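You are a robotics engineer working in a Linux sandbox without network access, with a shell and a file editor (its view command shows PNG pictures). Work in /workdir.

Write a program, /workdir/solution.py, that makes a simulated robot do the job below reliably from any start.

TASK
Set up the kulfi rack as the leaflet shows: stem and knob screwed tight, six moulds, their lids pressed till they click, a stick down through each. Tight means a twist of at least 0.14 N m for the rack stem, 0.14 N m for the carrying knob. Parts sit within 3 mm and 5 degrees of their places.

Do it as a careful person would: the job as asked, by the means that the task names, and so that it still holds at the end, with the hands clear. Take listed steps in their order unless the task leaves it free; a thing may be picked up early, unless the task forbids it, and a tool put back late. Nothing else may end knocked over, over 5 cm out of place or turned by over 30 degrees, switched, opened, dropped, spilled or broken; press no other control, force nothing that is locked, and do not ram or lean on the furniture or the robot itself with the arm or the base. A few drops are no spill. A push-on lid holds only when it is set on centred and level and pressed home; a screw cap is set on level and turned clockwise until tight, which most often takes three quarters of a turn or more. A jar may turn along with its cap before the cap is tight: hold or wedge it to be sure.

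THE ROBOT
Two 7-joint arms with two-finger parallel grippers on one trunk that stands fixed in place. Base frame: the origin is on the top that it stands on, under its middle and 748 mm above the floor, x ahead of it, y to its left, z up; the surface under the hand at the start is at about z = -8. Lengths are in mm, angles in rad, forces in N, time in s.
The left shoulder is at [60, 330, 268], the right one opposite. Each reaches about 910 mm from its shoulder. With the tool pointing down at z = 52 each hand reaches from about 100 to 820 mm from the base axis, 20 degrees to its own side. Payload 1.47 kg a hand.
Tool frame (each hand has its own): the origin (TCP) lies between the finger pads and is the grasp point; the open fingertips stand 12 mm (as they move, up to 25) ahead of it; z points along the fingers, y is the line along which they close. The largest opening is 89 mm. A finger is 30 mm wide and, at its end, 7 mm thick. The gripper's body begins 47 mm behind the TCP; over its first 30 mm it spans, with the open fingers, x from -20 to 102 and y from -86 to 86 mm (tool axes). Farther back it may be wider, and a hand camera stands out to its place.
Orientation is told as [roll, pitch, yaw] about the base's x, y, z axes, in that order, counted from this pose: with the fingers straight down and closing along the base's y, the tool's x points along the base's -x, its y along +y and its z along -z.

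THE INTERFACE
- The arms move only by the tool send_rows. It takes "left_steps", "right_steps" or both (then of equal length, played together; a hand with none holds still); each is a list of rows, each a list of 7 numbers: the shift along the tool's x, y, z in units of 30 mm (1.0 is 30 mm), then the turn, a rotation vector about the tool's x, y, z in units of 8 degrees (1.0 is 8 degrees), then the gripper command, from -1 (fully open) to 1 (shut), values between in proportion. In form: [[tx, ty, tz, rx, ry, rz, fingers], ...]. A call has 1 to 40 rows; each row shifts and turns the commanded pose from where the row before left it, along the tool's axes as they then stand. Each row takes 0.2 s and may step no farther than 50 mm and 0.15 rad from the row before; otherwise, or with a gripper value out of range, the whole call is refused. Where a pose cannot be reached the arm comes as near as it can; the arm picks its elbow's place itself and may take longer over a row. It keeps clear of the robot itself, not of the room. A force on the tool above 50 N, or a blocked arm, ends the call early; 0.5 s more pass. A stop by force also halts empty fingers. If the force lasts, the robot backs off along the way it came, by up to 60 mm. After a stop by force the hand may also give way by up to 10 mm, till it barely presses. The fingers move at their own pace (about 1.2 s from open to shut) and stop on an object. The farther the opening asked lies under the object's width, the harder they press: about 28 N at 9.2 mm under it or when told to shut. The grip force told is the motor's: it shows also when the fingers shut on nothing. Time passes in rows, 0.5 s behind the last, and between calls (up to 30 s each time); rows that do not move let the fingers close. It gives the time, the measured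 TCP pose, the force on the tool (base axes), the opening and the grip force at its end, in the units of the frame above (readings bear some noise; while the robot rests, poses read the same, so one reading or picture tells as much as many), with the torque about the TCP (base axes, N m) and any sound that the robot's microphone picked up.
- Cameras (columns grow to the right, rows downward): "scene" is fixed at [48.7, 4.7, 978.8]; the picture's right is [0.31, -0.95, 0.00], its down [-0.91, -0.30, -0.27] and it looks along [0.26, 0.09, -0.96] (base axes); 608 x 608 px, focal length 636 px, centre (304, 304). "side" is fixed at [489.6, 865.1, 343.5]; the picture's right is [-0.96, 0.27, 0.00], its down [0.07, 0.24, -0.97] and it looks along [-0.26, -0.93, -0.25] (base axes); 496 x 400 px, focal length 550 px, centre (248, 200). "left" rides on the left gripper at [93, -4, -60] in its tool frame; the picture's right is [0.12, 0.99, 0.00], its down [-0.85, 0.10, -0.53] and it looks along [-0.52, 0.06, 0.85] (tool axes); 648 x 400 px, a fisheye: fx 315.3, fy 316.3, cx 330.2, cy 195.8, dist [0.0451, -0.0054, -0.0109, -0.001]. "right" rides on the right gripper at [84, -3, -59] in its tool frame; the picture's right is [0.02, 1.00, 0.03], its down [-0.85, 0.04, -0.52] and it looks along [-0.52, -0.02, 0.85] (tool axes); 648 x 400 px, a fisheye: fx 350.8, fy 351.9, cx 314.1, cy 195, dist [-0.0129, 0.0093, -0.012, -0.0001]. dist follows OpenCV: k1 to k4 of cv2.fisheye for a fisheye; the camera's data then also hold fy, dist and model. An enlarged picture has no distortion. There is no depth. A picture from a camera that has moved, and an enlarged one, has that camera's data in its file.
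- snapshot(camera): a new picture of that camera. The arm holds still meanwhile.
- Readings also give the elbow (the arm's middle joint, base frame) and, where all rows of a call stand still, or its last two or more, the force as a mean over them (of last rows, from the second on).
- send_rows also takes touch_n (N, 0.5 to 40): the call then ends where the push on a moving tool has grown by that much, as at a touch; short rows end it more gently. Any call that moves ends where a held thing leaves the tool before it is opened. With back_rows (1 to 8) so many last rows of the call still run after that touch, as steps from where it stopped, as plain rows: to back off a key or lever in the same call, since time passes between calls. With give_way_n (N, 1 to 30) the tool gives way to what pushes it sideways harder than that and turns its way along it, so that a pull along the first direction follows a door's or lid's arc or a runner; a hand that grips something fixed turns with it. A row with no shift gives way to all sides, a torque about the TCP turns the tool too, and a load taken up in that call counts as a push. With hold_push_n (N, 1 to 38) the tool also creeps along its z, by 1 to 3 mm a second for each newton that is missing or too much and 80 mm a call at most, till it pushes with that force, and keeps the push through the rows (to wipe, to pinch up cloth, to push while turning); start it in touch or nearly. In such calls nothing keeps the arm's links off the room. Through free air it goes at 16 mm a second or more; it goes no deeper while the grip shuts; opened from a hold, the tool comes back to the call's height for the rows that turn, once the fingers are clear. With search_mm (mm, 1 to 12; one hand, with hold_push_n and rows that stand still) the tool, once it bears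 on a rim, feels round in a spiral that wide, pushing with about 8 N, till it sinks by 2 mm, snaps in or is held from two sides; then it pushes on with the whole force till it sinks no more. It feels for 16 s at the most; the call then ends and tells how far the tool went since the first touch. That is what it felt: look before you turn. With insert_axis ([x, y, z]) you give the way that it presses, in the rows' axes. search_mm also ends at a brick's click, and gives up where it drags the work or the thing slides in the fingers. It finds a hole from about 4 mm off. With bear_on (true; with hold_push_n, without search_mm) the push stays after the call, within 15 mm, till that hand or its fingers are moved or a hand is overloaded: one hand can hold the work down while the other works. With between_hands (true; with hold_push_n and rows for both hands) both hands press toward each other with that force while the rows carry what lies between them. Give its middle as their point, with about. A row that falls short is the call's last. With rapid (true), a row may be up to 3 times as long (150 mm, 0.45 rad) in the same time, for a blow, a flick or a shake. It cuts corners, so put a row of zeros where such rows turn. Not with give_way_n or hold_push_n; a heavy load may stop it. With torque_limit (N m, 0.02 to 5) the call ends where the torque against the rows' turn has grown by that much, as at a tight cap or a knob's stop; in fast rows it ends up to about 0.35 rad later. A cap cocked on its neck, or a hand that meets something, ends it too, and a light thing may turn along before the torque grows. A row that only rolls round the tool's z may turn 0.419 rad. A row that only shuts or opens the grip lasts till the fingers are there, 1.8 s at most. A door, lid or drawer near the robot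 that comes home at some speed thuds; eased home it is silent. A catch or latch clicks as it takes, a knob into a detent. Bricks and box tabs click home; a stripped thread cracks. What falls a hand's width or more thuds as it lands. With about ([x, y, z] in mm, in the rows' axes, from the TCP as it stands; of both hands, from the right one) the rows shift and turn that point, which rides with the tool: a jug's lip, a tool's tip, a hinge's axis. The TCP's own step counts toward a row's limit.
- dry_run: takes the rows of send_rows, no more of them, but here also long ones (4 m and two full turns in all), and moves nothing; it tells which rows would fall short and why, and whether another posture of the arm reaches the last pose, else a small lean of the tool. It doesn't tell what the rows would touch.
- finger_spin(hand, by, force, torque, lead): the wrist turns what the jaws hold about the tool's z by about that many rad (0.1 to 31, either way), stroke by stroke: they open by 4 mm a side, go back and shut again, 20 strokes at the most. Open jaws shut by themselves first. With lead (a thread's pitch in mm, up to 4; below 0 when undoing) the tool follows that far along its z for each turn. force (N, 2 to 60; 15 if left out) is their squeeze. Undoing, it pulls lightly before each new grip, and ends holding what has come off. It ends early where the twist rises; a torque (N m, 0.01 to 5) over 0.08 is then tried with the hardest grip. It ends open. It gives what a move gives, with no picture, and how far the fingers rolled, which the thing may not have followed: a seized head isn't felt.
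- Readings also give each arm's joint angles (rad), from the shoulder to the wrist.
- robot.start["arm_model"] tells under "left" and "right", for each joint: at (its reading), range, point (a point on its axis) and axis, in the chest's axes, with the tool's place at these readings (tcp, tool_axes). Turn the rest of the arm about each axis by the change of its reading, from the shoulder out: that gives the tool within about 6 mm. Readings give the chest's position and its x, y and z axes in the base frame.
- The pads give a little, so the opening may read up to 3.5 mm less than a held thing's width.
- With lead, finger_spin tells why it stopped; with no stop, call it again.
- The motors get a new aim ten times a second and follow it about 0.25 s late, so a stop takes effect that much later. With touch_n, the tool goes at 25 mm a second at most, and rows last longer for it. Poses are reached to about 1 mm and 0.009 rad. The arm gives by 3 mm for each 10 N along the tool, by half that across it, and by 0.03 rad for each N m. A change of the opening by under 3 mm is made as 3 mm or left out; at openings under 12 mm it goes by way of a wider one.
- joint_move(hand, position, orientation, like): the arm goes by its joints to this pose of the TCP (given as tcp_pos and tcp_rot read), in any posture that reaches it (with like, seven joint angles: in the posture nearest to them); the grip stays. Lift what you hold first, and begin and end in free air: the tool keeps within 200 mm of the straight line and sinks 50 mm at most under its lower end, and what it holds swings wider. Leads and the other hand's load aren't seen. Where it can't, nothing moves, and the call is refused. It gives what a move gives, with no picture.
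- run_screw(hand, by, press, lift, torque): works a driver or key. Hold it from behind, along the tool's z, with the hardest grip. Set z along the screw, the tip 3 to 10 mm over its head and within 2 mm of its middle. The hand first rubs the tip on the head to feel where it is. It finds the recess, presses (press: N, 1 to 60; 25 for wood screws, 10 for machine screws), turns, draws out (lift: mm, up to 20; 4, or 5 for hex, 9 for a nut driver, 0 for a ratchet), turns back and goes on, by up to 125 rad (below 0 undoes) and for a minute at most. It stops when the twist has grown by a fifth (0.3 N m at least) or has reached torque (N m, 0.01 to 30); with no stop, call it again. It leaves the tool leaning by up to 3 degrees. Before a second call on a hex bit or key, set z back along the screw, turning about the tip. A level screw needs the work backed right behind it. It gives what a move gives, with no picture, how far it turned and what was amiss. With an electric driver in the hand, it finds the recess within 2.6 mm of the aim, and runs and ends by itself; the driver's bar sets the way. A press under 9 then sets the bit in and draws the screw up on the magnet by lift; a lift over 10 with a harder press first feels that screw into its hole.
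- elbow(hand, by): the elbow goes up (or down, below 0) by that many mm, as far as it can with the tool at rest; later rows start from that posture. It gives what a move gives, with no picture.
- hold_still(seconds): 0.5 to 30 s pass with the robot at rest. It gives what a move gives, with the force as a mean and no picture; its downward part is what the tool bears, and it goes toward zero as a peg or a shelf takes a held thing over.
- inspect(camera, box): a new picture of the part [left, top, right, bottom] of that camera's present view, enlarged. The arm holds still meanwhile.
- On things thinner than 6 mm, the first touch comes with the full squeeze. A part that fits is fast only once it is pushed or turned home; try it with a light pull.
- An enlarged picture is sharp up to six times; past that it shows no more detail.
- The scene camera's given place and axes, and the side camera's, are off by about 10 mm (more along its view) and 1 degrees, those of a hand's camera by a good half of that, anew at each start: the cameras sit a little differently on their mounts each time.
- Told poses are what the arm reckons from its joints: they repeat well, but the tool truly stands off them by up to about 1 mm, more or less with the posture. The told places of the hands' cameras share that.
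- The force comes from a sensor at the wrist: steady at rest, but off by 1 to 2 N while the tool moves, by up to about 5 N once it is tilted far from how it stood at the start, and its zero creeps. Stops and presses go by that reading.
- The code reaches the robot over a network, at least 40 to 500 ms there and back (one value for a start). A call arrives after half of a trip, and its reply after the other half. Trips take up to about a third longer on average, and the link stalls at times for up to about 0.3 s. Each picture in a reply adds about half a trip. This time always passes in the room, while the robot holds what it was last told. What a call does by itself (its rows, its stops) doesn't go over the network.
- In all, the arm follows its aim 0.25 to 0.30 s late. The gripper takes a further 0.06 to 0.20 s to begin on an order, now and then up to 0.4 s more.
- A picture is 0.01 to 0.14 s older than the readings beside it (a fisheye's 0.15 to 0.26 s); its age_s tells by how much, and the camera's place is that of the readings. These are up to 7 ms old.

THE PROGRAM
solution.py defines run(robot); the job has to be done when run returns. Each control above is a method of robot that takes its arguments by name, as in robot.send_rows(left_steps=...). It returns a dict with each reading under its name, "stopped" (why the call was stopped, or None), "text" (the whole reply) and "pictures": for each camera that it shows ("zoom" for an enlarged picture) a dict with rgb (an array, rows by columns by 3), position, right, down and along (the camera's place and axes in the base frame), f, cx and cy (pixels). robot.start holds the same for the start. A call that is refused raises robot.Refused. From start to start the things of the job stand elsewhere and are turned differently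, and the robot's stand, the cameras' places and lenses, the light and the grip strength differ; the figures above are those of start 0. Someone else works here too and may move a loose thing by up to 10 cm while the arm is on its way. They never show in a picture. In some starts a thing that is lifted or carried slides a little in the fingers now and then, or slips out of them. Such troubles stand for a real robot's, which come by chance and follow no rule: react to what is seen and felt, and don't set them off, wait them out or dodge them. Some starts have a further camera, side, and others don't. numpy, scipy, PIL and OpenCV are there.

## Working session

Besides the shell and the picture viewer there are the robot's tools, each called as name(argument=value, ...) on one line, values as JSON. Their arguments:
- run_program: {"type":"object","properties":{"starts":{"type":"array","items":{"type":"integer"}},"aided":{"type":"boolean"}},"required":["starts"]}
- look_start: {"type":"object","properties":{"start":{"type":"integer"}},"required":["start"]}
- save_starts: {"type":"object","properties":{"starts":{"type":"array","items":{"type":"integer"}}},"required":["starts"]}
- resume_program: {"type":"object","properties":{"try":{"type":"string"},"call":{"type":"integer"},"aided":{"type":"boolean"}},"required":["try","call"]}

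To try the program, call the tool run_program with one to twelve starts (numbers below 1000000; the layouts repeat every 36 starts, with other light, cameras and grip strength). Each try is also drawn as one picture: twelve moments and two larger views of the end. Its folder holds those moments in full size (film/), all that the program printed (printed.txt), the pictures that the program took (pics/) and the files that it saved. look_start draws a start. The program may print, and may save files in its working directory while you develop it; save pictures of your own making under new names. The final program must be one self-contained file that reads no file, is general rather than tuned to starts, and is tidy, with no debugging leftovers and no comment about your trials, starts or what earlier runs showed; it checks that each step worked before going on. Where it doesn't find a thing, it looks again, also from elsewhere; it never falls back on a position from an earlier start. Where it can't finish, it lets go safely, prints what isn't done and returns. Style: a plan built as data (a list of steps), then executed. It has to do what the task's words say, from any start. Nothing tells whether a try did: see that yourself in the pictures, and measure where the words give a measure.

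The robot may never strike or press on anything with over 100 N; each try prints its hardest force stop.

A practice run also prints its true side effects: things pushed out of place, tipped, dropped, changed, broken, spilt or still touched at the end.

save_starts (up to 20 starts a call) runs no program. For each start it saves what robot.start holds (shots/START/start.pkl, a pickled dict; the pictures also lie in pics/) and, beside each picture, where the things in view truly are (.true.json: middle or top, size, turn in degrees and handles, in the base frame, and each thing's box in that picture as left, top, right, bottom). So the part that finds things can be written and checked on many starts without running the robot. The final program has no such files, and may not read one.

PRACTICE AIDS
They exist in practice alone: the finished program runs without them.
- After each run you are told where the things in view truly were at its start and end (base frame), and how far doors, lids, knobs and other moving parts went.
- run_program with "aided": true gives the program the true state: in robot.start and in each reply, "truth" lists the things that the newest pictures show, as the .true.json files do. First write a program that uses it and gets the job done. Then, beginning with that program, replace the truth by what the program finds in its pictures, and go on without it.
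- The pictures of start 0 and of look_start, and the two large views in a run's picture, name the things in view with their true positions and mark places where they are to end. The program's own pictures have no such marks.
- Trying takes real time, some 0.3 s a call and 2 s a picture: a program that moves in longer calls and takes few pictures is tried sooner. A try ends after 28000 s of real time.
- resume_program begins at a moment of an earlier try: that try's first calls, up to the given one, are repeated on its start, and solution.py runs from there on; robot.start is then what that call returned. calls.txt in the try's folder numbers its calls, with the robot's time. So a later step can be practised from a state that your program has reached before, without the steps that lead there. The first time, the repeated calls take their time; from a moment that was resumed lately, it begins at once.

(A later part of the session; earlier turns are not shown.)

View /workdir/w/m6.png

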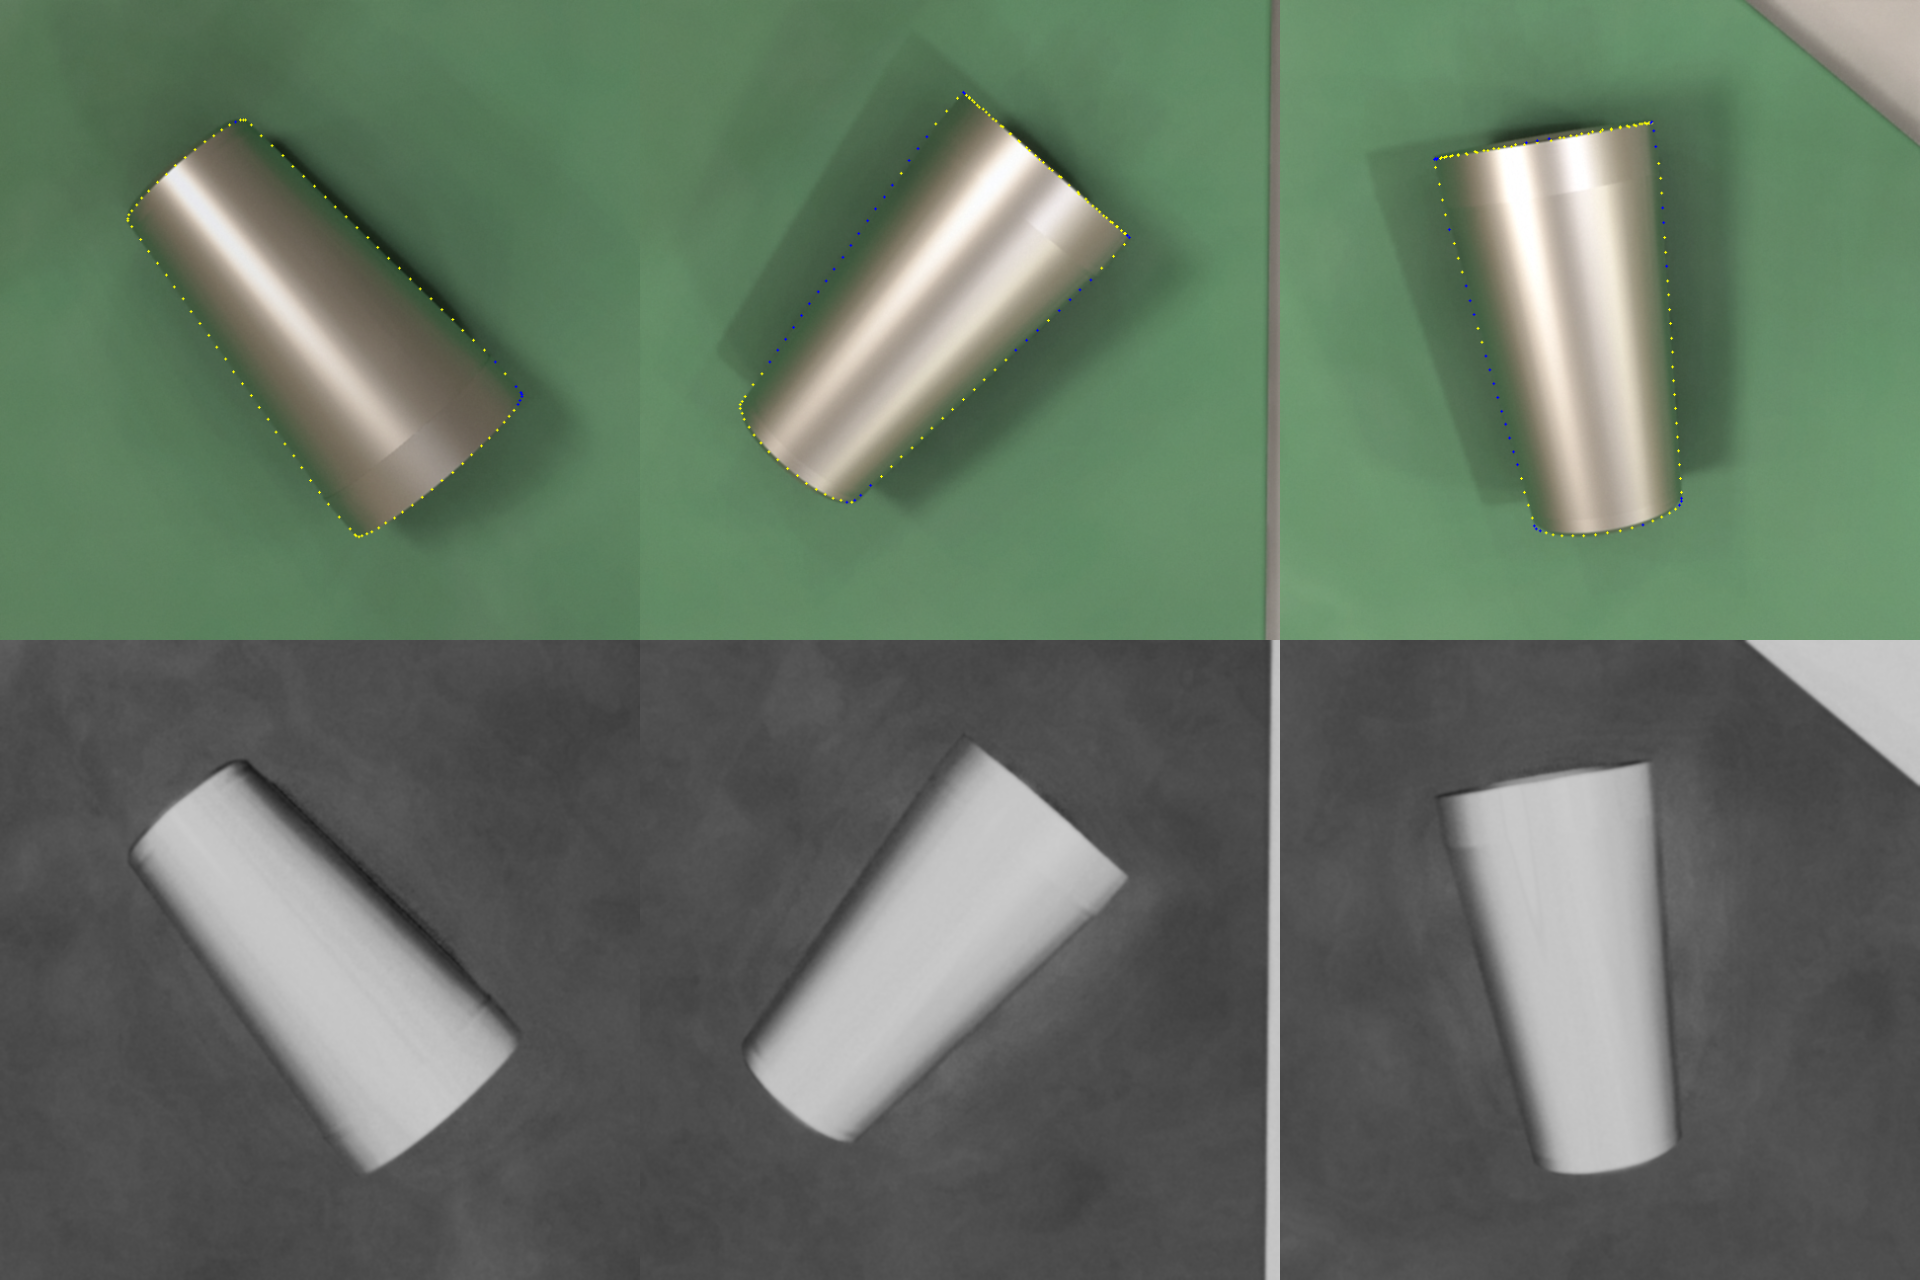

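```bash
cd /workdir && wc -l src/* && cat src/g_find.py
```

```text
   101 src/a_geom.py
   205 src/b_view.py
   282 src/c_shapes.py
   139 src/d_arm.py
   165 src/e_hand.py
   357 src/f_world.py
   280 src/g_find.py
   221 src/h_scout.py
   182 src/i_handle.py
   308 src/j_assemble.py
    66 src/z_run.py
  2306 total


# ---------------------------------------------------------------- finding things in pictures

SCAN_SPAN = 130


def find_mat(view):
    """The green mat's pose and half sizes."""
    flat = view.from_above(np.array([350.0, 0, 0]), 700)
    greenness = np.log(flat.smooth + 2) @ (-0.7, 1, -0.3)
    mask = (greenness > 0.6 * np.median(np.append(greenness[greenness > 0.12], 0.3))).astype(np.uint8)
    pixels = np.argwhere(cv2.morphologyEx(mask, cv2.MORPH_OPEN, np.ones((11, 11)))[::2, ::2])[:, ::-1] * 2
    if len(pixels) < 10000:
        raise Trouble("the mat wasn't found")
    middle, size, angle = cv2.minAreaRect(flat.at_height(pixels, 0)[:, :2].astype(np.float32))
    angle = (angle + 90 * (size[0] > size[1]) + 90) % 180 - 90
    return shift((*middle, 0)) @ turn(EZ * np.radians(angle)), np.sort(size) / 2


def slide_all(view, edges, outline, poses, reach, pace=1):
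    """The slide scores of a model in each of some poses, for shifts in paces of some pixels."""
    traces = (trace(view, inverse(view.pose) @ pose, *outline(carry(inverse(pose), view.eye))) for pose in poses)
    edges = edges[::pace, ::pace].copy()
    return np.array([slide_scores(edges, pixels / pace, normals, reach // pace) for pixels, normals in traces])


def candidates(view, outline, rests, centre, span, tile, least):
    """Where a model may rest within span of a centre: (score, pose) pairs, the best first.

    rests are the model's sized poses over the base frame's origin, all of about one height.
    """
    height = np.median(carry(rests[0], outline(carry(inverse(rests[0]), EZ * 500))[0])[:, 2])
    flat = view.from_above(np.array([*centre[:2], height]), span + 100)
    edges = edge_field(flat.smooth, 1.0)
    count = int(np.ceil(2 * span / tile))
    reach = int(span / count) + 1
    found = []
    for offset in itertools.product(np.linspace(-span, span, 2 * count + 1)[1::2], repeat=2):
        if not view.shows(view.project([*(centre[:2] + offset), height]), -reach):
            continue
        poses = shift((*(centre[:2] + offset), 0)) @ np.array(rests)
        scores = slide_all(flat, edges, outline, poses, reach)
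        top = scores.max(0)
        for row, column in np.argwhere((top > least) & (top == cv2.dilate(top, np.ones((21, 21))))):
            found.append((top[row, column],
                          shift((column - reach, reach - row, 0)) @ poses[scores[:, row, column].argmax()]))
    return sorted(found, key=lambda pair: -pair[0])


def unsized(pose):
    """A sized pose split into a plain one and its scale."""
    scale = float(norm(pose[:3, 0]))
    return sized(pose, 1 / scale), scale


def hidden(points, eye, solids):
    """Which points have a solid between them and the eye."""
    probes = points + np.linspace(0.01, 0.8, 32)[:, None, None] * (eye - points)
    middles = probes.mean(1)
    spans = norm(probes - middles[:, None]).max(1)
    covered = np.zeros(len(points), bool)
    for solid in solids:
        covered |= (solid.distance(probes[solid.distance(middles) < spans]) < 0).any(0)
    return covered


def in_sight(view, thing, solids=()):
    """The outline of a part or of the rack, without the stretches that the fingers or some solids hide."""
    pose = sized(thing.pose, thing.scale)

    def seen(eye):
        points, tangents = thing.outline(eye)
        free = ~hidden(carry(pose, points), view.eye, [*view.fingers, *solids])
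        return points[free], tangents[free]

    return seen


def edge_points(thing, eye):
    pose = sized(thing.pose, thing.scale)
    return carry(pose, thing.outline(carry(inverse(pose), eye))[0])


def is_plain(view, part, solids, least=0.6):
    """Whether a picture would show enough of a part, and has the part's colour there."""
    points = edge_points(part, view.eye)
    pixels = view.project(points)
    free = view.shows(pixels) & ~hidden(points, view.eye, [*view.fingers, *solids])
    if free.mean() < least:
        return False
    inner = 0.65 * pixels[free] + 0.35 * pixels[free].mean(0)
    red, green, blue = np.log(view.sample(inner[None])[0] + 2).T
    hue, (low, high) = np.median([(red + blue) / 2 - green, red - blue], axis=1), part.shape.colour
    return bool(np.all((hue > low) & (hue < high)))


def match(view, thing, pivot, spread, slide, solids, start=0.0):
    """The motion about a frame that lays a part or the rack on a picture's edges, and its support."""
    pose = sized(thing.pose, thing.scale)
    sight = view, in_sight(view, thing, solids), lambda x: inverse(view.pose) @ about(pivot, x) @ pose
    x, shares = fit_edges([sight], spread, slide, start=start)
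    return about(pivot, x), shares[0]


def sightings(view, world, kind, centre):
    """Standing parts of a kind that a picture seems to show round a place, the likeliest first."""
    shape, solids, found = SHAPES[kind], world.fixtures() + world.things(), []
    ground = sized(frame(world.mat[:3, :3], EZ * (world.mat[2, 3] - 2)), world.scale)
    tile = 2 * SCAN_SPAN if isinstance(shape, Block) else 45
    for _, pose in candidates(view, shape.outline, ground @ shape.stands(), centre, SCAN_SPAN, tile, 0.2):
        part = Part(kind, *unsized(pose))
        ray = part.top - view.eye
        part = part.moved(shift(ray / ray[2] * (world.ground(part.middle) - ground[2, 3])))
        if len(found) < 20 and world.has_room(part) and is_plain(view, part, solids):
            motion, share = match(view, part, shift(part.middle), (6, 6, 3, 0.02, 0.02, 0.2), 0, solids)
            found.append((share, part.moved(motion)))
    return [part for score, part in sorted(found, key=lambda pair: -pair[0]) if score > 0.28]


def refine(views, part, pivot, spread, solids, count, grains=(1.0, 0.6, 0.4, 0.4)):
    """A random search, in ever finer steps, for the nudge about a pivot that lays a part best on some pictures.

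    Shadows and highlights shift from picture to picture, but a part's outline stays. Gives a score and the nudge.
    """
    pose, dice, best = sized(part.pose, part.scale), np.random.default_rng(0), np.zeros((1, 6))
    outlines = [in_sight(view, part, solids)(carry(inverse(pose), view.eye)) for view in views]
    total = sum(len(edge_points(part, view.eye)) + len(points) for view, (points, _) in zip(views, outlines)) / 2
    for k, grain in enumerate(grains):
        x = np.vstack([best, np.resize(best, (count, 6)) + 0.45 ** k * dice.normal(size=(count, 6))])
        motions, scores = about(pivot, x * spread), -0.002 * norm(x) ** 2
        for view, (points, tangents) in zip(views, outlines):
            if len(points):
                pixels, normals = trace(view, inverse(view.pose) @ motions @ pose, points, tangents)
                edges = view.edges(grain * view.focal[0] / norm(view.eye - part.middle))
                scores += np.sum(view.sample(pixels, edges) * doubled(normals), (1, 2)) / total
        best = x[np.argsort(-scores)[:12]]
    return scores.max(), best[0] * spread


def pooled(views, world, kind, rests, place, reach=36):
    """Of some ways to lie within reach of a place, the one that the nearest pictures show best, after its score."""
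    shape, solids = SHAPES[kind], world.filled(fallen=True)
    poses = sized(shift(place), world.scale) @ rests
    middle = placed(poses, EZ[None] * shape.height / 2).mean((0, 1))
    views = (view for view in sorted(views, key=lambda view: norm(view.eye - middle))
             if view.shows(view.project(middle), 40) and not hidden(middle[None], view.eye, view.fingers)[0])
    views = list(itertools.islice(views, 5))
    if len(views) < 3:
        return 0.0, None
    scores = sum(slide_all(flat, flat.edges(1.0), shape.outline, poses, reach, 2)
                 for flat in (view.from_above(middle, reach + 100) for view in views[:4]))
    k, row, column = np.unravel_index(scores.argmax(), scores.shape)
    part = Part(kind, *unsized(shift((2 * column - reach, reach - 2 * row, 0)) @ poses[k]))
    pivot, lean = frame(part.pose[:3, :3], part.middle), 4 / max(shape.height, 2 * shape.radius)
    score, x = refine(views, part, pivot, (2, 2, 2 + shape.height / 20, lean, lean, 0), solids, 400)
    part = part.moved(about(pivot, x))
    return score * (sum(is_plain(view, part, solids, 0.5) for view in views) > 1), part


def fallen(views, world, kind, places, leaning):
    """Scored guesses at parts of a kind that lie round some places, or else lean or lie on things there."""
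    lattice = carry(world.mat, [(x, y, 0) for x in range(-420, 400, 66) for y in range(-594, 600, 66)])
    lattice[:, 2] = world.ground(lattice)
    shape, found = SHAPES[kind], []
    for tile in lattice[norm(lattice[:, None] - places).min(1) < 1.4 * SCAN_SPAN]:
        if not leaning or min(solid.distance(tile + 10 * EZ) for solid in world.filled()) < 30 + shape.height / 4:
            found.append(pooled(views, world, kind, shape.falls(leaning), tile))
        for top in world.tops(tile) if leaning else ():
            found.append(pooled(views, world, kind, shape.falls(False), np.append(tile[:2], top)))
    return sorted(found, key=lambda pair: -pair[0])


def measure(view, part, solids):
    """The support for a resting part in an enlarged picture, and the part as it shows there."""
    if isinstance(part.shape, Block):
        pivot, spread = part.top, (3, 3, 2, 0.002, 0.002, 0.02)
    elif part.tilt > 0.5:
        pivot, spread = part.middle, (2, 2, 1.5, 0.02, 0.02, 0.05)
    elif part.kind == "stick":
        pivot, spread = part.on_axis(10), (1, 1, 0.3, 0.04, 0.04, 0.01)
    else:
        lean = 0.15 if part.shape.height < 50 else 0.03
        pivot, spread = part.top, (3, 3, 4, lean, lean, 0.01)
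    return measure_about(view, part, shift(pivot), spread, solids)


def measure_about(view, part, pivot, spread, solids):
    motion, share = match(view, part, pivot, spread, 2 * spread[0], solids)
    if share < 0.75:
        _, x = refine([view], part, pivot, spread, solids, 1500)
        second = match(view, part, pivot, spread, 0, solids, x)
        motion, share = max((motion, share + 0.02), second, key=lambda fit: fit[1])
    return share, part.moved(motion)


def measure_held(view, part, tool):
    """The same for a part between the fingers, where it can only slide and turn in the plane of the pads."""
    pivot = frame(tool[:3, :3], part.on_axis(part.hold.height))
    return measure_about(view, part, pivot, (2, 0.7, 3, 0.01, 0.06 if part.kind == "stick" else 0.2, 0.01), ())


def measure_rack(view, rack, solids):
    """The same for the rack, which may have slid a little and turned since it was last seen."""
    per_mm = view.focal[0] / norm(view.eye - rack.top)
    edges = edge_field(view.smooth, max(1.0, 0.5 * per_mm))

    def score(guess):
        local = inverse(view.pose) @ sized(guess.pose, guess.scale)
        pixels, normals = trace(view, local, *guess.outline(inverse(local)[:3, 3]))
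        seen = view.shows(pixels)
        return slide_scores(edges, pixels[seen], normals[seen], int(8 * per_mm)).max() if seen.any() else 0.0

    rack = max((rack.moved(about(rack.pose, (0, 0, 0, 0, 0, yaw))) for yaw in np.arange(-20, 21) * 0.025), key=score)
    motion, share = match(view, rack, shift(rack.top), (5, 5, 1, 0.01, 0.01, 0.03), 8, solids)
    return share, rack.moved(motion)


def find_rack(view, centre, span, known=None):
    """The rack as one picture shows it, or None; it is looked for as it was last known, or else empty."""
    if known is None:
        known = Rack(np.eye(4), 1.0)
        rests = [sized(turn(EZ * np.radians(angle)), scale)
                 for angle in range(0, 60, 3) for scale in np.linspace(0.92, 1.08, 5)]
    else:
        level = shift(EZ * known.pose[2, 3]) @ turn(EZ * rotvec(known.pose)[2])
        rests = [sized(level @ turn(EZ * np.radians(angle)), known.scale) for angle in range(-30, 30, 3)]
    found = candidates(view, known.outline, rests, centre, span, 2 * span, 0.2)
    return Rack(*unsized(found[0][1]), known.fitted) if found else None


def fit_mount(rack, views):
    """Fit the rack together with the error in a camera's mount; gives the least support, the rack and that error.

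    Each view may also be off a little by itself, as the arm's readings are.
    """
    correction = np.eye(4)
    spread = [10, 10, 10, 0.05, 0.05, 0.05, 0.03] + [4, 4, 7, 0.01, 0.01, 0.01] + [0.4] * 3 * len(views)

    def local(x, k):
        camera = views[k].told @ correction @ nudge(x[7:]) @ shift(x[13 + 3 * k:][:3])
        return inverse(camera) @ sized(rack.pose @ nudge(x), rack.scale * (1 + x[6]))

    for slide, zooms in ((22, np.linspace(0.86, 1.14, 21)), (5, np.linspace(0.96, 1.04, 7)), (2, (1,))):
        x, shares = fit_edges([(view, in_sight(view, rack), partial(local, k=k)) for k, view in enumerate(views)],
                              spread, slide, zooms)
        rack, correction = Rack(rack.pose @ nudge(x), rack.scale * (1 + x[6])), correction @ nudge(x[7:])
    print(np.round(shares, 2), rack.pose[:3, 3], rotvec(rack.pose) * 57.3, round(rack.scale, 4), correction[:3, 3], rotvec(correction) * 57.3)  # DEV
    return min(shares), rack, correction


def fit_mat(world, views):
    """The mat's pose and half sizes as its edges show in pictures from the hands."""
    slab, solids = Block(tuple(world.mat_half), MAT_THICKNESS, "", ()), world.fixtures() + world.things()
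    under = world.mat @ shift(-EZ * MAT_THICKNESS)

    def outline(eye, view):
        points, tangents = (column[::3] for column in slab.outline(eye))
        free = ~hidden(carry(under, points), view.eye, view.fingers + solids)
        return points[free], tangents[free]

    def local(x, view):
        return inverse(view.pose) @ under @ nudge((*x[:2], 0, 0, 0, x[2])) @ np.diag([*(1 + x[3:]), 1, 1])

    x, _ = fit_edges([(view, partial(outline, view=view), partial(local, view=view)) for view in views],
                     (20, 20, 0.03, 0.05, 0.05), reaches=(25, 16, 10, 6, 3, 2))
    return world.mat @ nudge((*x[:2], 0, 0, 0, x[2])), world.mat_half * (1 + x[3:])


def fit_leaflet(world, views):
    """How far the leaflet reaches to both sides, by the pink lids that are drawn all along its lower row."""
    across = np.arange(-320, 321, 2.0)
    points = carry(world.leaflet, across[:, None] * EY + np.arange(50, 110, 4.0)[:, None, None] * EZ)
    votes = np.zeros(points.shape[:2])
    for view in views:
        pixels = view.project(points)
        red, green, _ = np.moveaxis(view.sample(pixels) + 2, 2, 0)
        votes += view.shows(pixels) * np.where(red > 1.55 * green, 1, -0.6)
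    pink = across[(votes > 0).sum(0) > 1]
    return (pink.min() - 25, pink.max() + 35) if len(pink) and 330 < np.ptp(pink) < 450 else world.leaflet_span
```

```bash
cd /workdir && cat src/f_world.py
```

```text
# ---------------------------------------------------------------- the room

SHOULDERS = (shift((60, 330, 0)), shift((60, -330, 0)))
ROBOT_BODY = [*(post(np.eye(4), *piece) for piece in ((57, -20, 55), (45, 55, 85), (22, 85, 130), (44, 130, 1400))),
              box(np.eye(4), (-95, -28, 78), (72, 28, 115)), box(np.eye(4), (-400, -100, -20), (-30, 100, 1400)),
              *(post(foot, radius, 0, top) for foot in SHOULDERS for radius, top in ((66, 11), (52, 150)))]
HAND_ROOM = 70      # what a hand needs between the rack and a part that lies beside it


class World:
    """What is known of the table. The mat's pose is the middle of its top, with x away from the robot."""

    def __init__(self):
        self.mat = self.mat_half = None
        self.leaflet_span = -310, 310
        self.rack = None
        self.loose = []
        self.surveyed = False

    @property
    def scale(self):
        return self.rack.scale

    @property
    def leaflet(self):
        """The frame of the leaflet, which leans back behind the mat; z runs up the sheet."""
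        return self.mat @ shift((195, 0, -MAT_THICKNESS)) @ turn(EY * np.radians(29.5))

    def inside_mat(self, points):
        """How far points lie within the mat's edge; below zero off the mat."""
        return (self.mat_half - np.abs(carry(inverse(self.mat), points)[..., :2])).min(-1)

    def ground(self, points):
        return self.mat[2, 3] - MAT_THICKNESS * (self.inside_mat(points) < 0)

    def floor(self):
        """The mat, the table and the plates that the arms stand on."""
        return [box(self.mat, (*-self.mat_half, -50), (*self.mat_half, 0)),
                box(self.mat, (-2000, -2000, -500), (2000, 2000, -MAT_THICKNESS)),
                *(box(foot, (-81, -81, -20), (81, 81, 0)) for foot in SHOULDERS)]

    def fixtures(self):
        """The robot's body, the two walls, the things on the next table, and the leaflet."""
        right, left = self.leaflet_span
        return ROBOT_BODY + [box(self.mat, (-2000, -1200, -500), (2000, -580, 2000)),
                             box(self.mat, (400, -2000, -500), (1000, 2000, 2000)),
                             box(self.mat, (-2000, 640, -500), (2000, 2000, 200)),
                             box(self.leaflet, (-10, right, -80), (200, left, 350))]

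    def things(self, *without):
        return [solid for thing in filter(None, [self.rack, *self.loose]) if thing not in without
                for solid in thing.solids()]

    def obstacles(self):
        """The kit as solids; till it has been surveyed, all the space in which it may stand."""
        if self.surveyed:
            return self.things()
        return [box(self.mat, (x, -2000, -50), (2000, 2000, top)) for x, top in ((-2000, 95), (50, 150))]

    def parts(self, kind):
        return [part for part in self.loose if part.kind == kind]

    def free_spots(self, part, reserved=()):
        """A few roomy places on the mat to which a part may be moved."""
        grid = carry(self.mat, [(x, y, 0) for x in range(-200, 201, 20) for y in range(-400, 401, 20)])
        grid = grid[self.inside_mat(grid) > 25 + part.shape.height / 2]
        solids = *self.fixtures(), *self.things(part), *reserved
        room = np.min([solid.distance(grid + 12 * EZ) for solid in solids], 0)
        spots = []
        for k in np.argsort(0.05 * np.abs(grid[:, 1]) - np.minimum(room, 110)):
            if room[k] > max(45, 20 + part.shape.height / 2) and all(norm(grid[k] - spot) > 80 for spot in spots):
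                spots.append(grid[k])
        return spots[:4]

    def footing(self, offsets=np.zeros(3)):
        """How far all of the rack's seats stand within the mat's edge, if it is shifted by some offsets."""
        seats = np.array([self.rack.member("mould", seat).pose[:3, 3] for seat in range(len(SEATS))])
        return self.inside_mat(offsets[..., None, :] + seats).min(-1)

    def off_rack(self, part, offsets=np.zeros(3)):
        """How far each point of a part lies outside the rack's rim, if the rack is shifted by some offsets."""
        spokes = part.hull() - self.rack.pose[:3, 3] - offsets[..., None, :]
        return norm(spokes[..., :2]) - PLATE_RADIUS * self.scale

    def room_for_rack(self, away_from):
        """A near, firm place for the rack on the mat, away from some parts, and the loose parts in its way."""
        centre, radius = self.rack.pose[:3, 3], PLATE_RADIUS * self.scale
        offsets = np.array([(x, y, 0) for x in range(-201, 202, 6) for y in range(-201, 202, 6)], float)
        movable = [part for part in self.loose if part.kind in ("mould", "lid")]
        fixed = self.fixtures() + self.things(self.rack, *movable)
        room = np.min([solid.distance(centre + offsets + 20 * EZ) for solid in fixed], 0)
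        met = np.zeros((len(movable), len(offsets)), bool)
        for row, part in zip(met, movable):
            points = (part.hull() - centre) * (1, 1, 0)
            nearest = np.clip(points @ offsets.T / norm(offsets) ** 2, 0, 1)[..., None] * offsets
            row[:] = norm(points[:, None] - nearest).min(0) < min(radius + 8, norm(points).min() - 0.5)
        crowding = sum(np.maximum(HAND_ROOM + 15 - self.off_rack(part, offsets).min(1), 0) for part in away_from)
        k = np.argmin(norm(offsets) + 70 * met.sum(0) + 3 * np.maximum(radius + 60 - room, 0) + 10 * crowding
                      + 1e4 * (self.footing(offsets) < 3))
        return np.append((centre + offsets[k])[:2], self.mat[2, 3]), list(itertools.compress(movable, met[:, k]))

    def tops(self, place):
        """The heights at which something may lie on the rack or a block near a place."""
        carriers = [self.rack, *(part for part in self.loose if isinstance(part.shape, Block)),
                    *(self.rack.member(kind, seat) for kind, seat in self.rack.fitted if kind in ("mould", "lid"))]
        return {4 * round(thing.top[2] / 4) for thing in carriers
                if thing.solids()[0].distance(np.append(place[:2], thing.pose[2, 3] + 5)) < 35}

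    def outlines(self, eye):
        """Points along the edges of all that is known."""
        under = self.mat @ shift(-EZ * MAT_THICKNESS)
        rim, _ = Block(tuple(self.mat_half), MAT_THICKNESS, "", ()).outline(carry(inverse(under), eye))
        return np.vstack([carry(under, rim), *(edge_points(thing, eye) for thing in (self.rack, *self.loose))])

    def filled(self, *without, fallen=False):
        """The solids that no other part can be in; one that has fallen may be among the rack's rings."""
        return self.fixtures() + self.things(*without)[fallen:]

    def has_room(self, part, fallen=False):
        """Whether a part can be where it seems to be; one that has fallen may have pushed others a little aside."""
        core = 0.7 * part.hull() + 0.3 * part.middle if isinstance(part.shape, Shape) else part.middle
        solids = self.filled(*self.standing_at(part.contents()), fallen=fallen)
        return np.any([solid.distance(core) < 0 for solid in solids], 0).mean() <= 0.3 * fallen

    def handiness(self, part):
        """How well a part's top can be got at: with room round it, high up, and toward the robot."""
        return min(60, *(solid.distance(part.top) for solid in self.filled())) + part.top @ (-0.1, 0, 0.5)

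    def add(self, part):
        """Note a part; at first, a block is taken to be full till a look shows otherwise."""
        contents = [] if self.surveyed else part.contents()
        self.loose = [other for other in self.loose if other not in self.standing_at(contents)] + [part, *contents]

    def standing_at(self, places):
        """The loose parts that stand where some others would."""
        return [part for part in self.loose if any(norm((part.pose - place.pose)[:3, 3]) < 8 and part.kind == place.kind
                                                   for place in places)]


# ---------------------------------------------------------------- getting about

STYLES = np.array([(0, 0), (0.7, 0), (-0.7, 0), (1.4, 0), (-1.4, 0)])
SPINS = np.array([turn(EZ * angle) for angle in np.linspace(0, 2 * np.pi, 36, endpoint=False)])
LIFTS = np.arange(0, 281, 35)
# Postures to wait in; they turn the shoulder's bulge to the back, out of the other hand's way.
PARKING = np.array(list(itertools.product([1.8], (-0.5, -0.25, 0.25), np.linspace(-2.8, -1, 19), (1.6, 1.9, 2.2),
                                          [0], [1.4], (-2.4, -0.8, 0.8, 2.4))))
TRAVEL_GAP = 20.0
JOINT_WEIGHTS = np.array([20, 20, 14, 14, 12, 12, 5])


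@dataclass
class Station:
    """A tool pose that a hand can reach in a straight line from a hover, and its posture at the hover."""
    hand: Hand
    pose: np.ndarray
    rise: np.ndarray
    joints: np.ndarray
    merit: float
    part: Part = None       # what is taken or left there
    opening: float = None   # how far the fingers have room to open

    @property
    def hover(self):
        return shift(self.rise) @ self.pose

    def withdraw(self):
        """Back the hand straight out, as far as the hover."""
        way, here = unit(self.rise), self.hand.pose
        self.hand.move(shift(way * (way @ (self.hover - here)[:3, 3])) @ here, stride=20)


def best(stations):
    return max(filter(None, stations), key=lambda station: station.merit, default=None)


class Pilot:
    """Chooses postures and ways that keep clear of everything. One hand works while the other is parked."""

    def __init__(self, hands, world):
        self.hands, self.world = hands, world
        self.working = None
        self.shunned = []
        self.dice = np.random.default_rng(0)

    def other(self, hand):
        return self.hands[hand is self.hands[0]]

    def loaded_balls(self, hand):
        """The hand's balls as it is now, with what it holds."""
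        if hand.held is None:
            return hand.balls(hand.width)
        hull = hand.held.hull()
        return np.vstack([hand.balls(hand.width), np.c_[hull, np.ones(len(hull))]])

    def arm_gaps(self, hand, q, balls):
        """For each posture, the least gap beyond a margin: of the arm to the room, and of the robot to itself."""
        world, arm, other = self.world, hand.arm, self.other(hand)
        own, radii, links = arm.balls(q), arm.ball_radii, arm.ball_links
        room = gap_to_solids(own[:, 4:], radii[4:], world.floor() + world.fixtures() + world.obstacles())
        moving, sizes = np.hstack([own, placed(arm.tool(q), balls)]), np.r_[radii, balls[:, 3]]
        outer = np.r_[links >= 6, np.ones(len(balls), bool)]
        itself = gap_to_balls(moving[:, outer], sizes[outer], own[:, links <= 2], radii[links <= 2])
        far = other.balls(FULL_OPENING)
        far_centres = np.vstack([other.arm.balls(other.parked), placed(other.arm.tool(other.parked), far)])
        across = gap_to_balls(moving, sizes, far_centres, np.r_[radii, far[:, 3]])
        return np.minimum.reduce([room - 8, itself - 18, across - 24])

    def gaps(self, hand, q):
        world, balls = self.world, self.loaded_balls(hand)
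        solids = world.floor() + world.fixtures() + world.obstacles()
        return np.minimum(self.arm_gaps(hand, q, balls),
                          gap_to_solids(placed(hand.arm.tool(q), balls), balls[:, 3], solids))

    def station(self, hand, poses, rise, balls, things, bonus=0.0, least_gap=1.0):
        """The best of some tool poses for a hand, each to be reached from a hover that lies off it by rise."""
        world, arm = self.world, hand.arm
        way = np.linspace(0, 1, int(norm(rise) / 15) + 2)[:, None, None, None] * rise
        centres = placed(poses, balls)
        gaps = gap_to_solids(centres + way, balls[:, 3], world.fixtures() + things, least_gap + 8).min(0)
        fits = (gaps > least_gap) & (gap_to_solids(centres, balls[:, 3], world.floor()) > 0)
        choices = np.flatnonzero(fits & (norm(poses[:, :3, 3] - arm.shoulder) < 900))
        if not len(choices):
            return None
        low, arrived = arm.postures(poses[choices], STYLES)
        good = arrived & (arm.leeway(low) > 0.08)
        low, choices = low[good], np.repeat(choices, len(STYLES))[good]
        if not len(choices):
            return None
        high, arrived = arm.solve(shift(rise) @ poses[choices], low, 6)
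        bulky = balls[balls[:, 3] > 10]
        room = np.minimum(self.arm_gaps(hand, low, bulky), self.arm_gaps(hand, high, bulky))
        leeway = np.minimum(arm.leeway(low), arm.leeway(high))
        sway = np.abs(high - low).max(1)
        merit = ((gaps + bonus)[choices] + 0.15 * room + 8 * np.minimum(leeway, 0.4) - 10 * np.maximum(sway - 0.45, 0)
                 - norm((high - hand.joints) * (2, 1, 1, 1, 1, 1, 0.6)) - 3 * (hand is not self.working)
                 - 0.7 * np.abs(high[:, 2]) - 6 * np.maximum(np.abs(high[:, 0]) - 1.7, 0))
        for posture in self.shunned + hand.balked:
            merit -= 10 * np.exp(-(norm((high - posture) * (1, 1, 1, 1, 1, 1, 0.6)) / 0.6) ** 2)
        good = arrived & (room > 5) & (leeway > 0.08) & (sway < 0.9)
        return next((Station(hand, poses[choices[k]], rise, high[k], merit[k]) for k in np.argsort(-merit)
                     if good[k] and self.arm_gaps(hand, np.array([low[k], high[k]]), balls).min() > 0), None)

    def passable(self, hand, begin, end):
        """Whether the way by the joints is clear; near its ends it may be as close as they are."""
        q = np.linspace(begin, end, int(norm((end - begin) * JOINT_WEIGHTS)) + 6)
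        poses = hand.arm.tool(q)
        places, tilts = poses[:, :3, 3], np.arccos(-0.999 * poses[:, 2, 2])
        if (norm(places - np.linspace(places[0], places[-1], len(q))).max() > 170
                or places[:, 2].min() < min(places[0, 2], places[-1, 2]) - 35
                or hand.held and tilts.max() > max(tilts[0], tilts[-1]) + 0.2):
            return False
        gaps = self.gaps(hand, q)
        near_ends = [gaps[k] - 1.5 + 0.1 * norm(places - places[k]) for k in (0, -1)]
        return bool(np.all(gaps > np.minimum(TRAVEL_GAP, np.minimum(*near_ends))))

    def ladder(self, hand, q):
        """The postures straight above one, as far up as the way is free and the arm doesn't sway."""
        rungs = [q]
        for lift in LIFTS[1:]:
            found, arrived = hand.arm.solve((shift(EZ * lift) @ hand.arm.tool(q))[None], rungs[-1:], 4)
            if (not arrived[0] or hand.arm.leeway(found[0]) < min(0.06, hand.arm.leeway(q) - 0.01)
                    or np.abs(found[0] - rungs[-1]).max() > 0.17):
                break
            rungs.append(found[0])
        gaps = self.gaps(hand, np.array(rungs))
        return rungs[:np.cumprod(gaps > min(gaps[0] - 1, 2)).sum()]

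    def route(self, hand, *ladders):
        """A way from one ladder's foot to another's: how far up, the postures to go through, and how far down."""
        trees = [[(lift, [q]) for lift, q in zip(LIFTS, ladder)] for ladder in ladders]
        pairs = sorted(itertools.product(*trees), key=lambda pair: sum(lift + 100 * bool(lift) for lift, _ in pair))
        for (up, out), (down, back) in pairs:
            if self.passable(hand, out[0], back[0]):
                return up, out + back, down
        for spread in np.linspace(0.2, 0.8, 600):
            begin, end = (tree[self.dice.integers(len(tree))][1][-1] for tree in trees)
            q = begin + self.dice.random() * (end - begin) + spread * self.dice.normal(size=7)
            if hand.arm.leeway(q) < 0.1 or self.gaps(hand, q[None])[0] < TRAVEL_GAP:
                continue
            grown = []
            for tree in trees:
                lift, path = min(tree, key=lambda branch: norm((branch[1][-1] - q) * JOINT_WEIGHTS))
                if self.passable(hand, path[-1], q):
                    tree.append((lift, path + [q]))
                    grown.append(tree[-1])
            if len(grown) == 2:
                (up, out), (down, back) = grown
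                return up, out + back[-2::-1], down
        raise NoWay("no clear way was found")

    def swing(self, hand, pose, joints, splits=2):
        """Go by the joints; a move that is refused as a whole is tried in halves."""
        try:
            hand.swing(pose, joints)
        except NoWay:
            if not splits:
                raise
            halfway = (hand.joints + joints) / 2
            self.swing(hand, hand.arm.tool(halfway), halfway, splits - 1)
            self.swing(hand, pose, joints, splits - 1)

    def travel(self, hand, pose, joints):
        ladder = self.ladder(hand, joints)
        up, route, down = self.route(hand, self.ladder(hand, hand.joints), ladder)
        try:
            if up:
                hand.move(shift(EZ * up) @ hand.pose)
        except NoWay:
            _, route, down = self.route(hand, [hand.joints], ladder)
        for stop in route[1:-1]:
            self.swing(hand, hand.arm.tool(stop), stop)
        self.swing(hand, shift(EZ * down) @ pose, route[-1])
        if down:
            hand.move(pose)

    def park(self):
        hand = self.working
        if hand is not None:
            self.travel(hand, hand.arm.tool(hand.parked), hand.parked)
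        self.working = None

    def go(self, choose):
        """Take a hand to the hover of the station that choose gives, after parking the other hand."""
        self.shunned = []
        for _ in range(5):
            station = choose()
            if station is None:
                return None
            if station.hand is not self.working:
                self.park()
            self.working = station.hand
            try:
                self.travel(station.hand, station.hover, station.joints)
                return station
            except NoWay:
                self.shunned.append(station.joints)
        return None

    def choose_parking(self, hand):
        """Move a hand off to its own end of the mat, where it will wait from now on."""
        aside = -hand.arm.side * carry(inverse(self.world.mat), hand.arm.tool(PARKING)[:, :3, 3])[:, 1]
        merit = (np.minimum(aside, 520) + 20 * np.minimum(self.gaps(hand, PARKING), 30)
                 - 8 * norm(PARKING - hand.joints) - 150 * PARKING[:, 1])
        self.travel(hand, hand.arm.tool(PARKING[merit.argmax()]), PARKING[merit.argmax()])
        hand.parked = hand.joints

    def lookout(self, hand, target, distance, slants, bearing=None):
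        """A station from which a hand's camera faces a target, if it can at the first slant and from that bearing."""
        camera = frame(np.array([EY, EX, -EZ]).T * (-1, -1, 1), EZ * distance)
        poses = np.concatenate([shift(target) @ SPINS @ turn(EY * slant) @ camera for slant in slants])
        wish = np.zeros(len(SPINS)) if bearing is None else 12 * SPINS[:, :3, 0] @ heading(bearing)
        bonus = np.concatenate([wish - 4 * k for k in range(len(slants))])
        balls = self.loaded_balls(hand) if hand.held else hand.balls(hand.width, FULL_OPENING)
        return self.station(hand, poses @ inverse(hand.camera), 0 * EZ, balls, self.world.obstacles(), bonus, 12)
```

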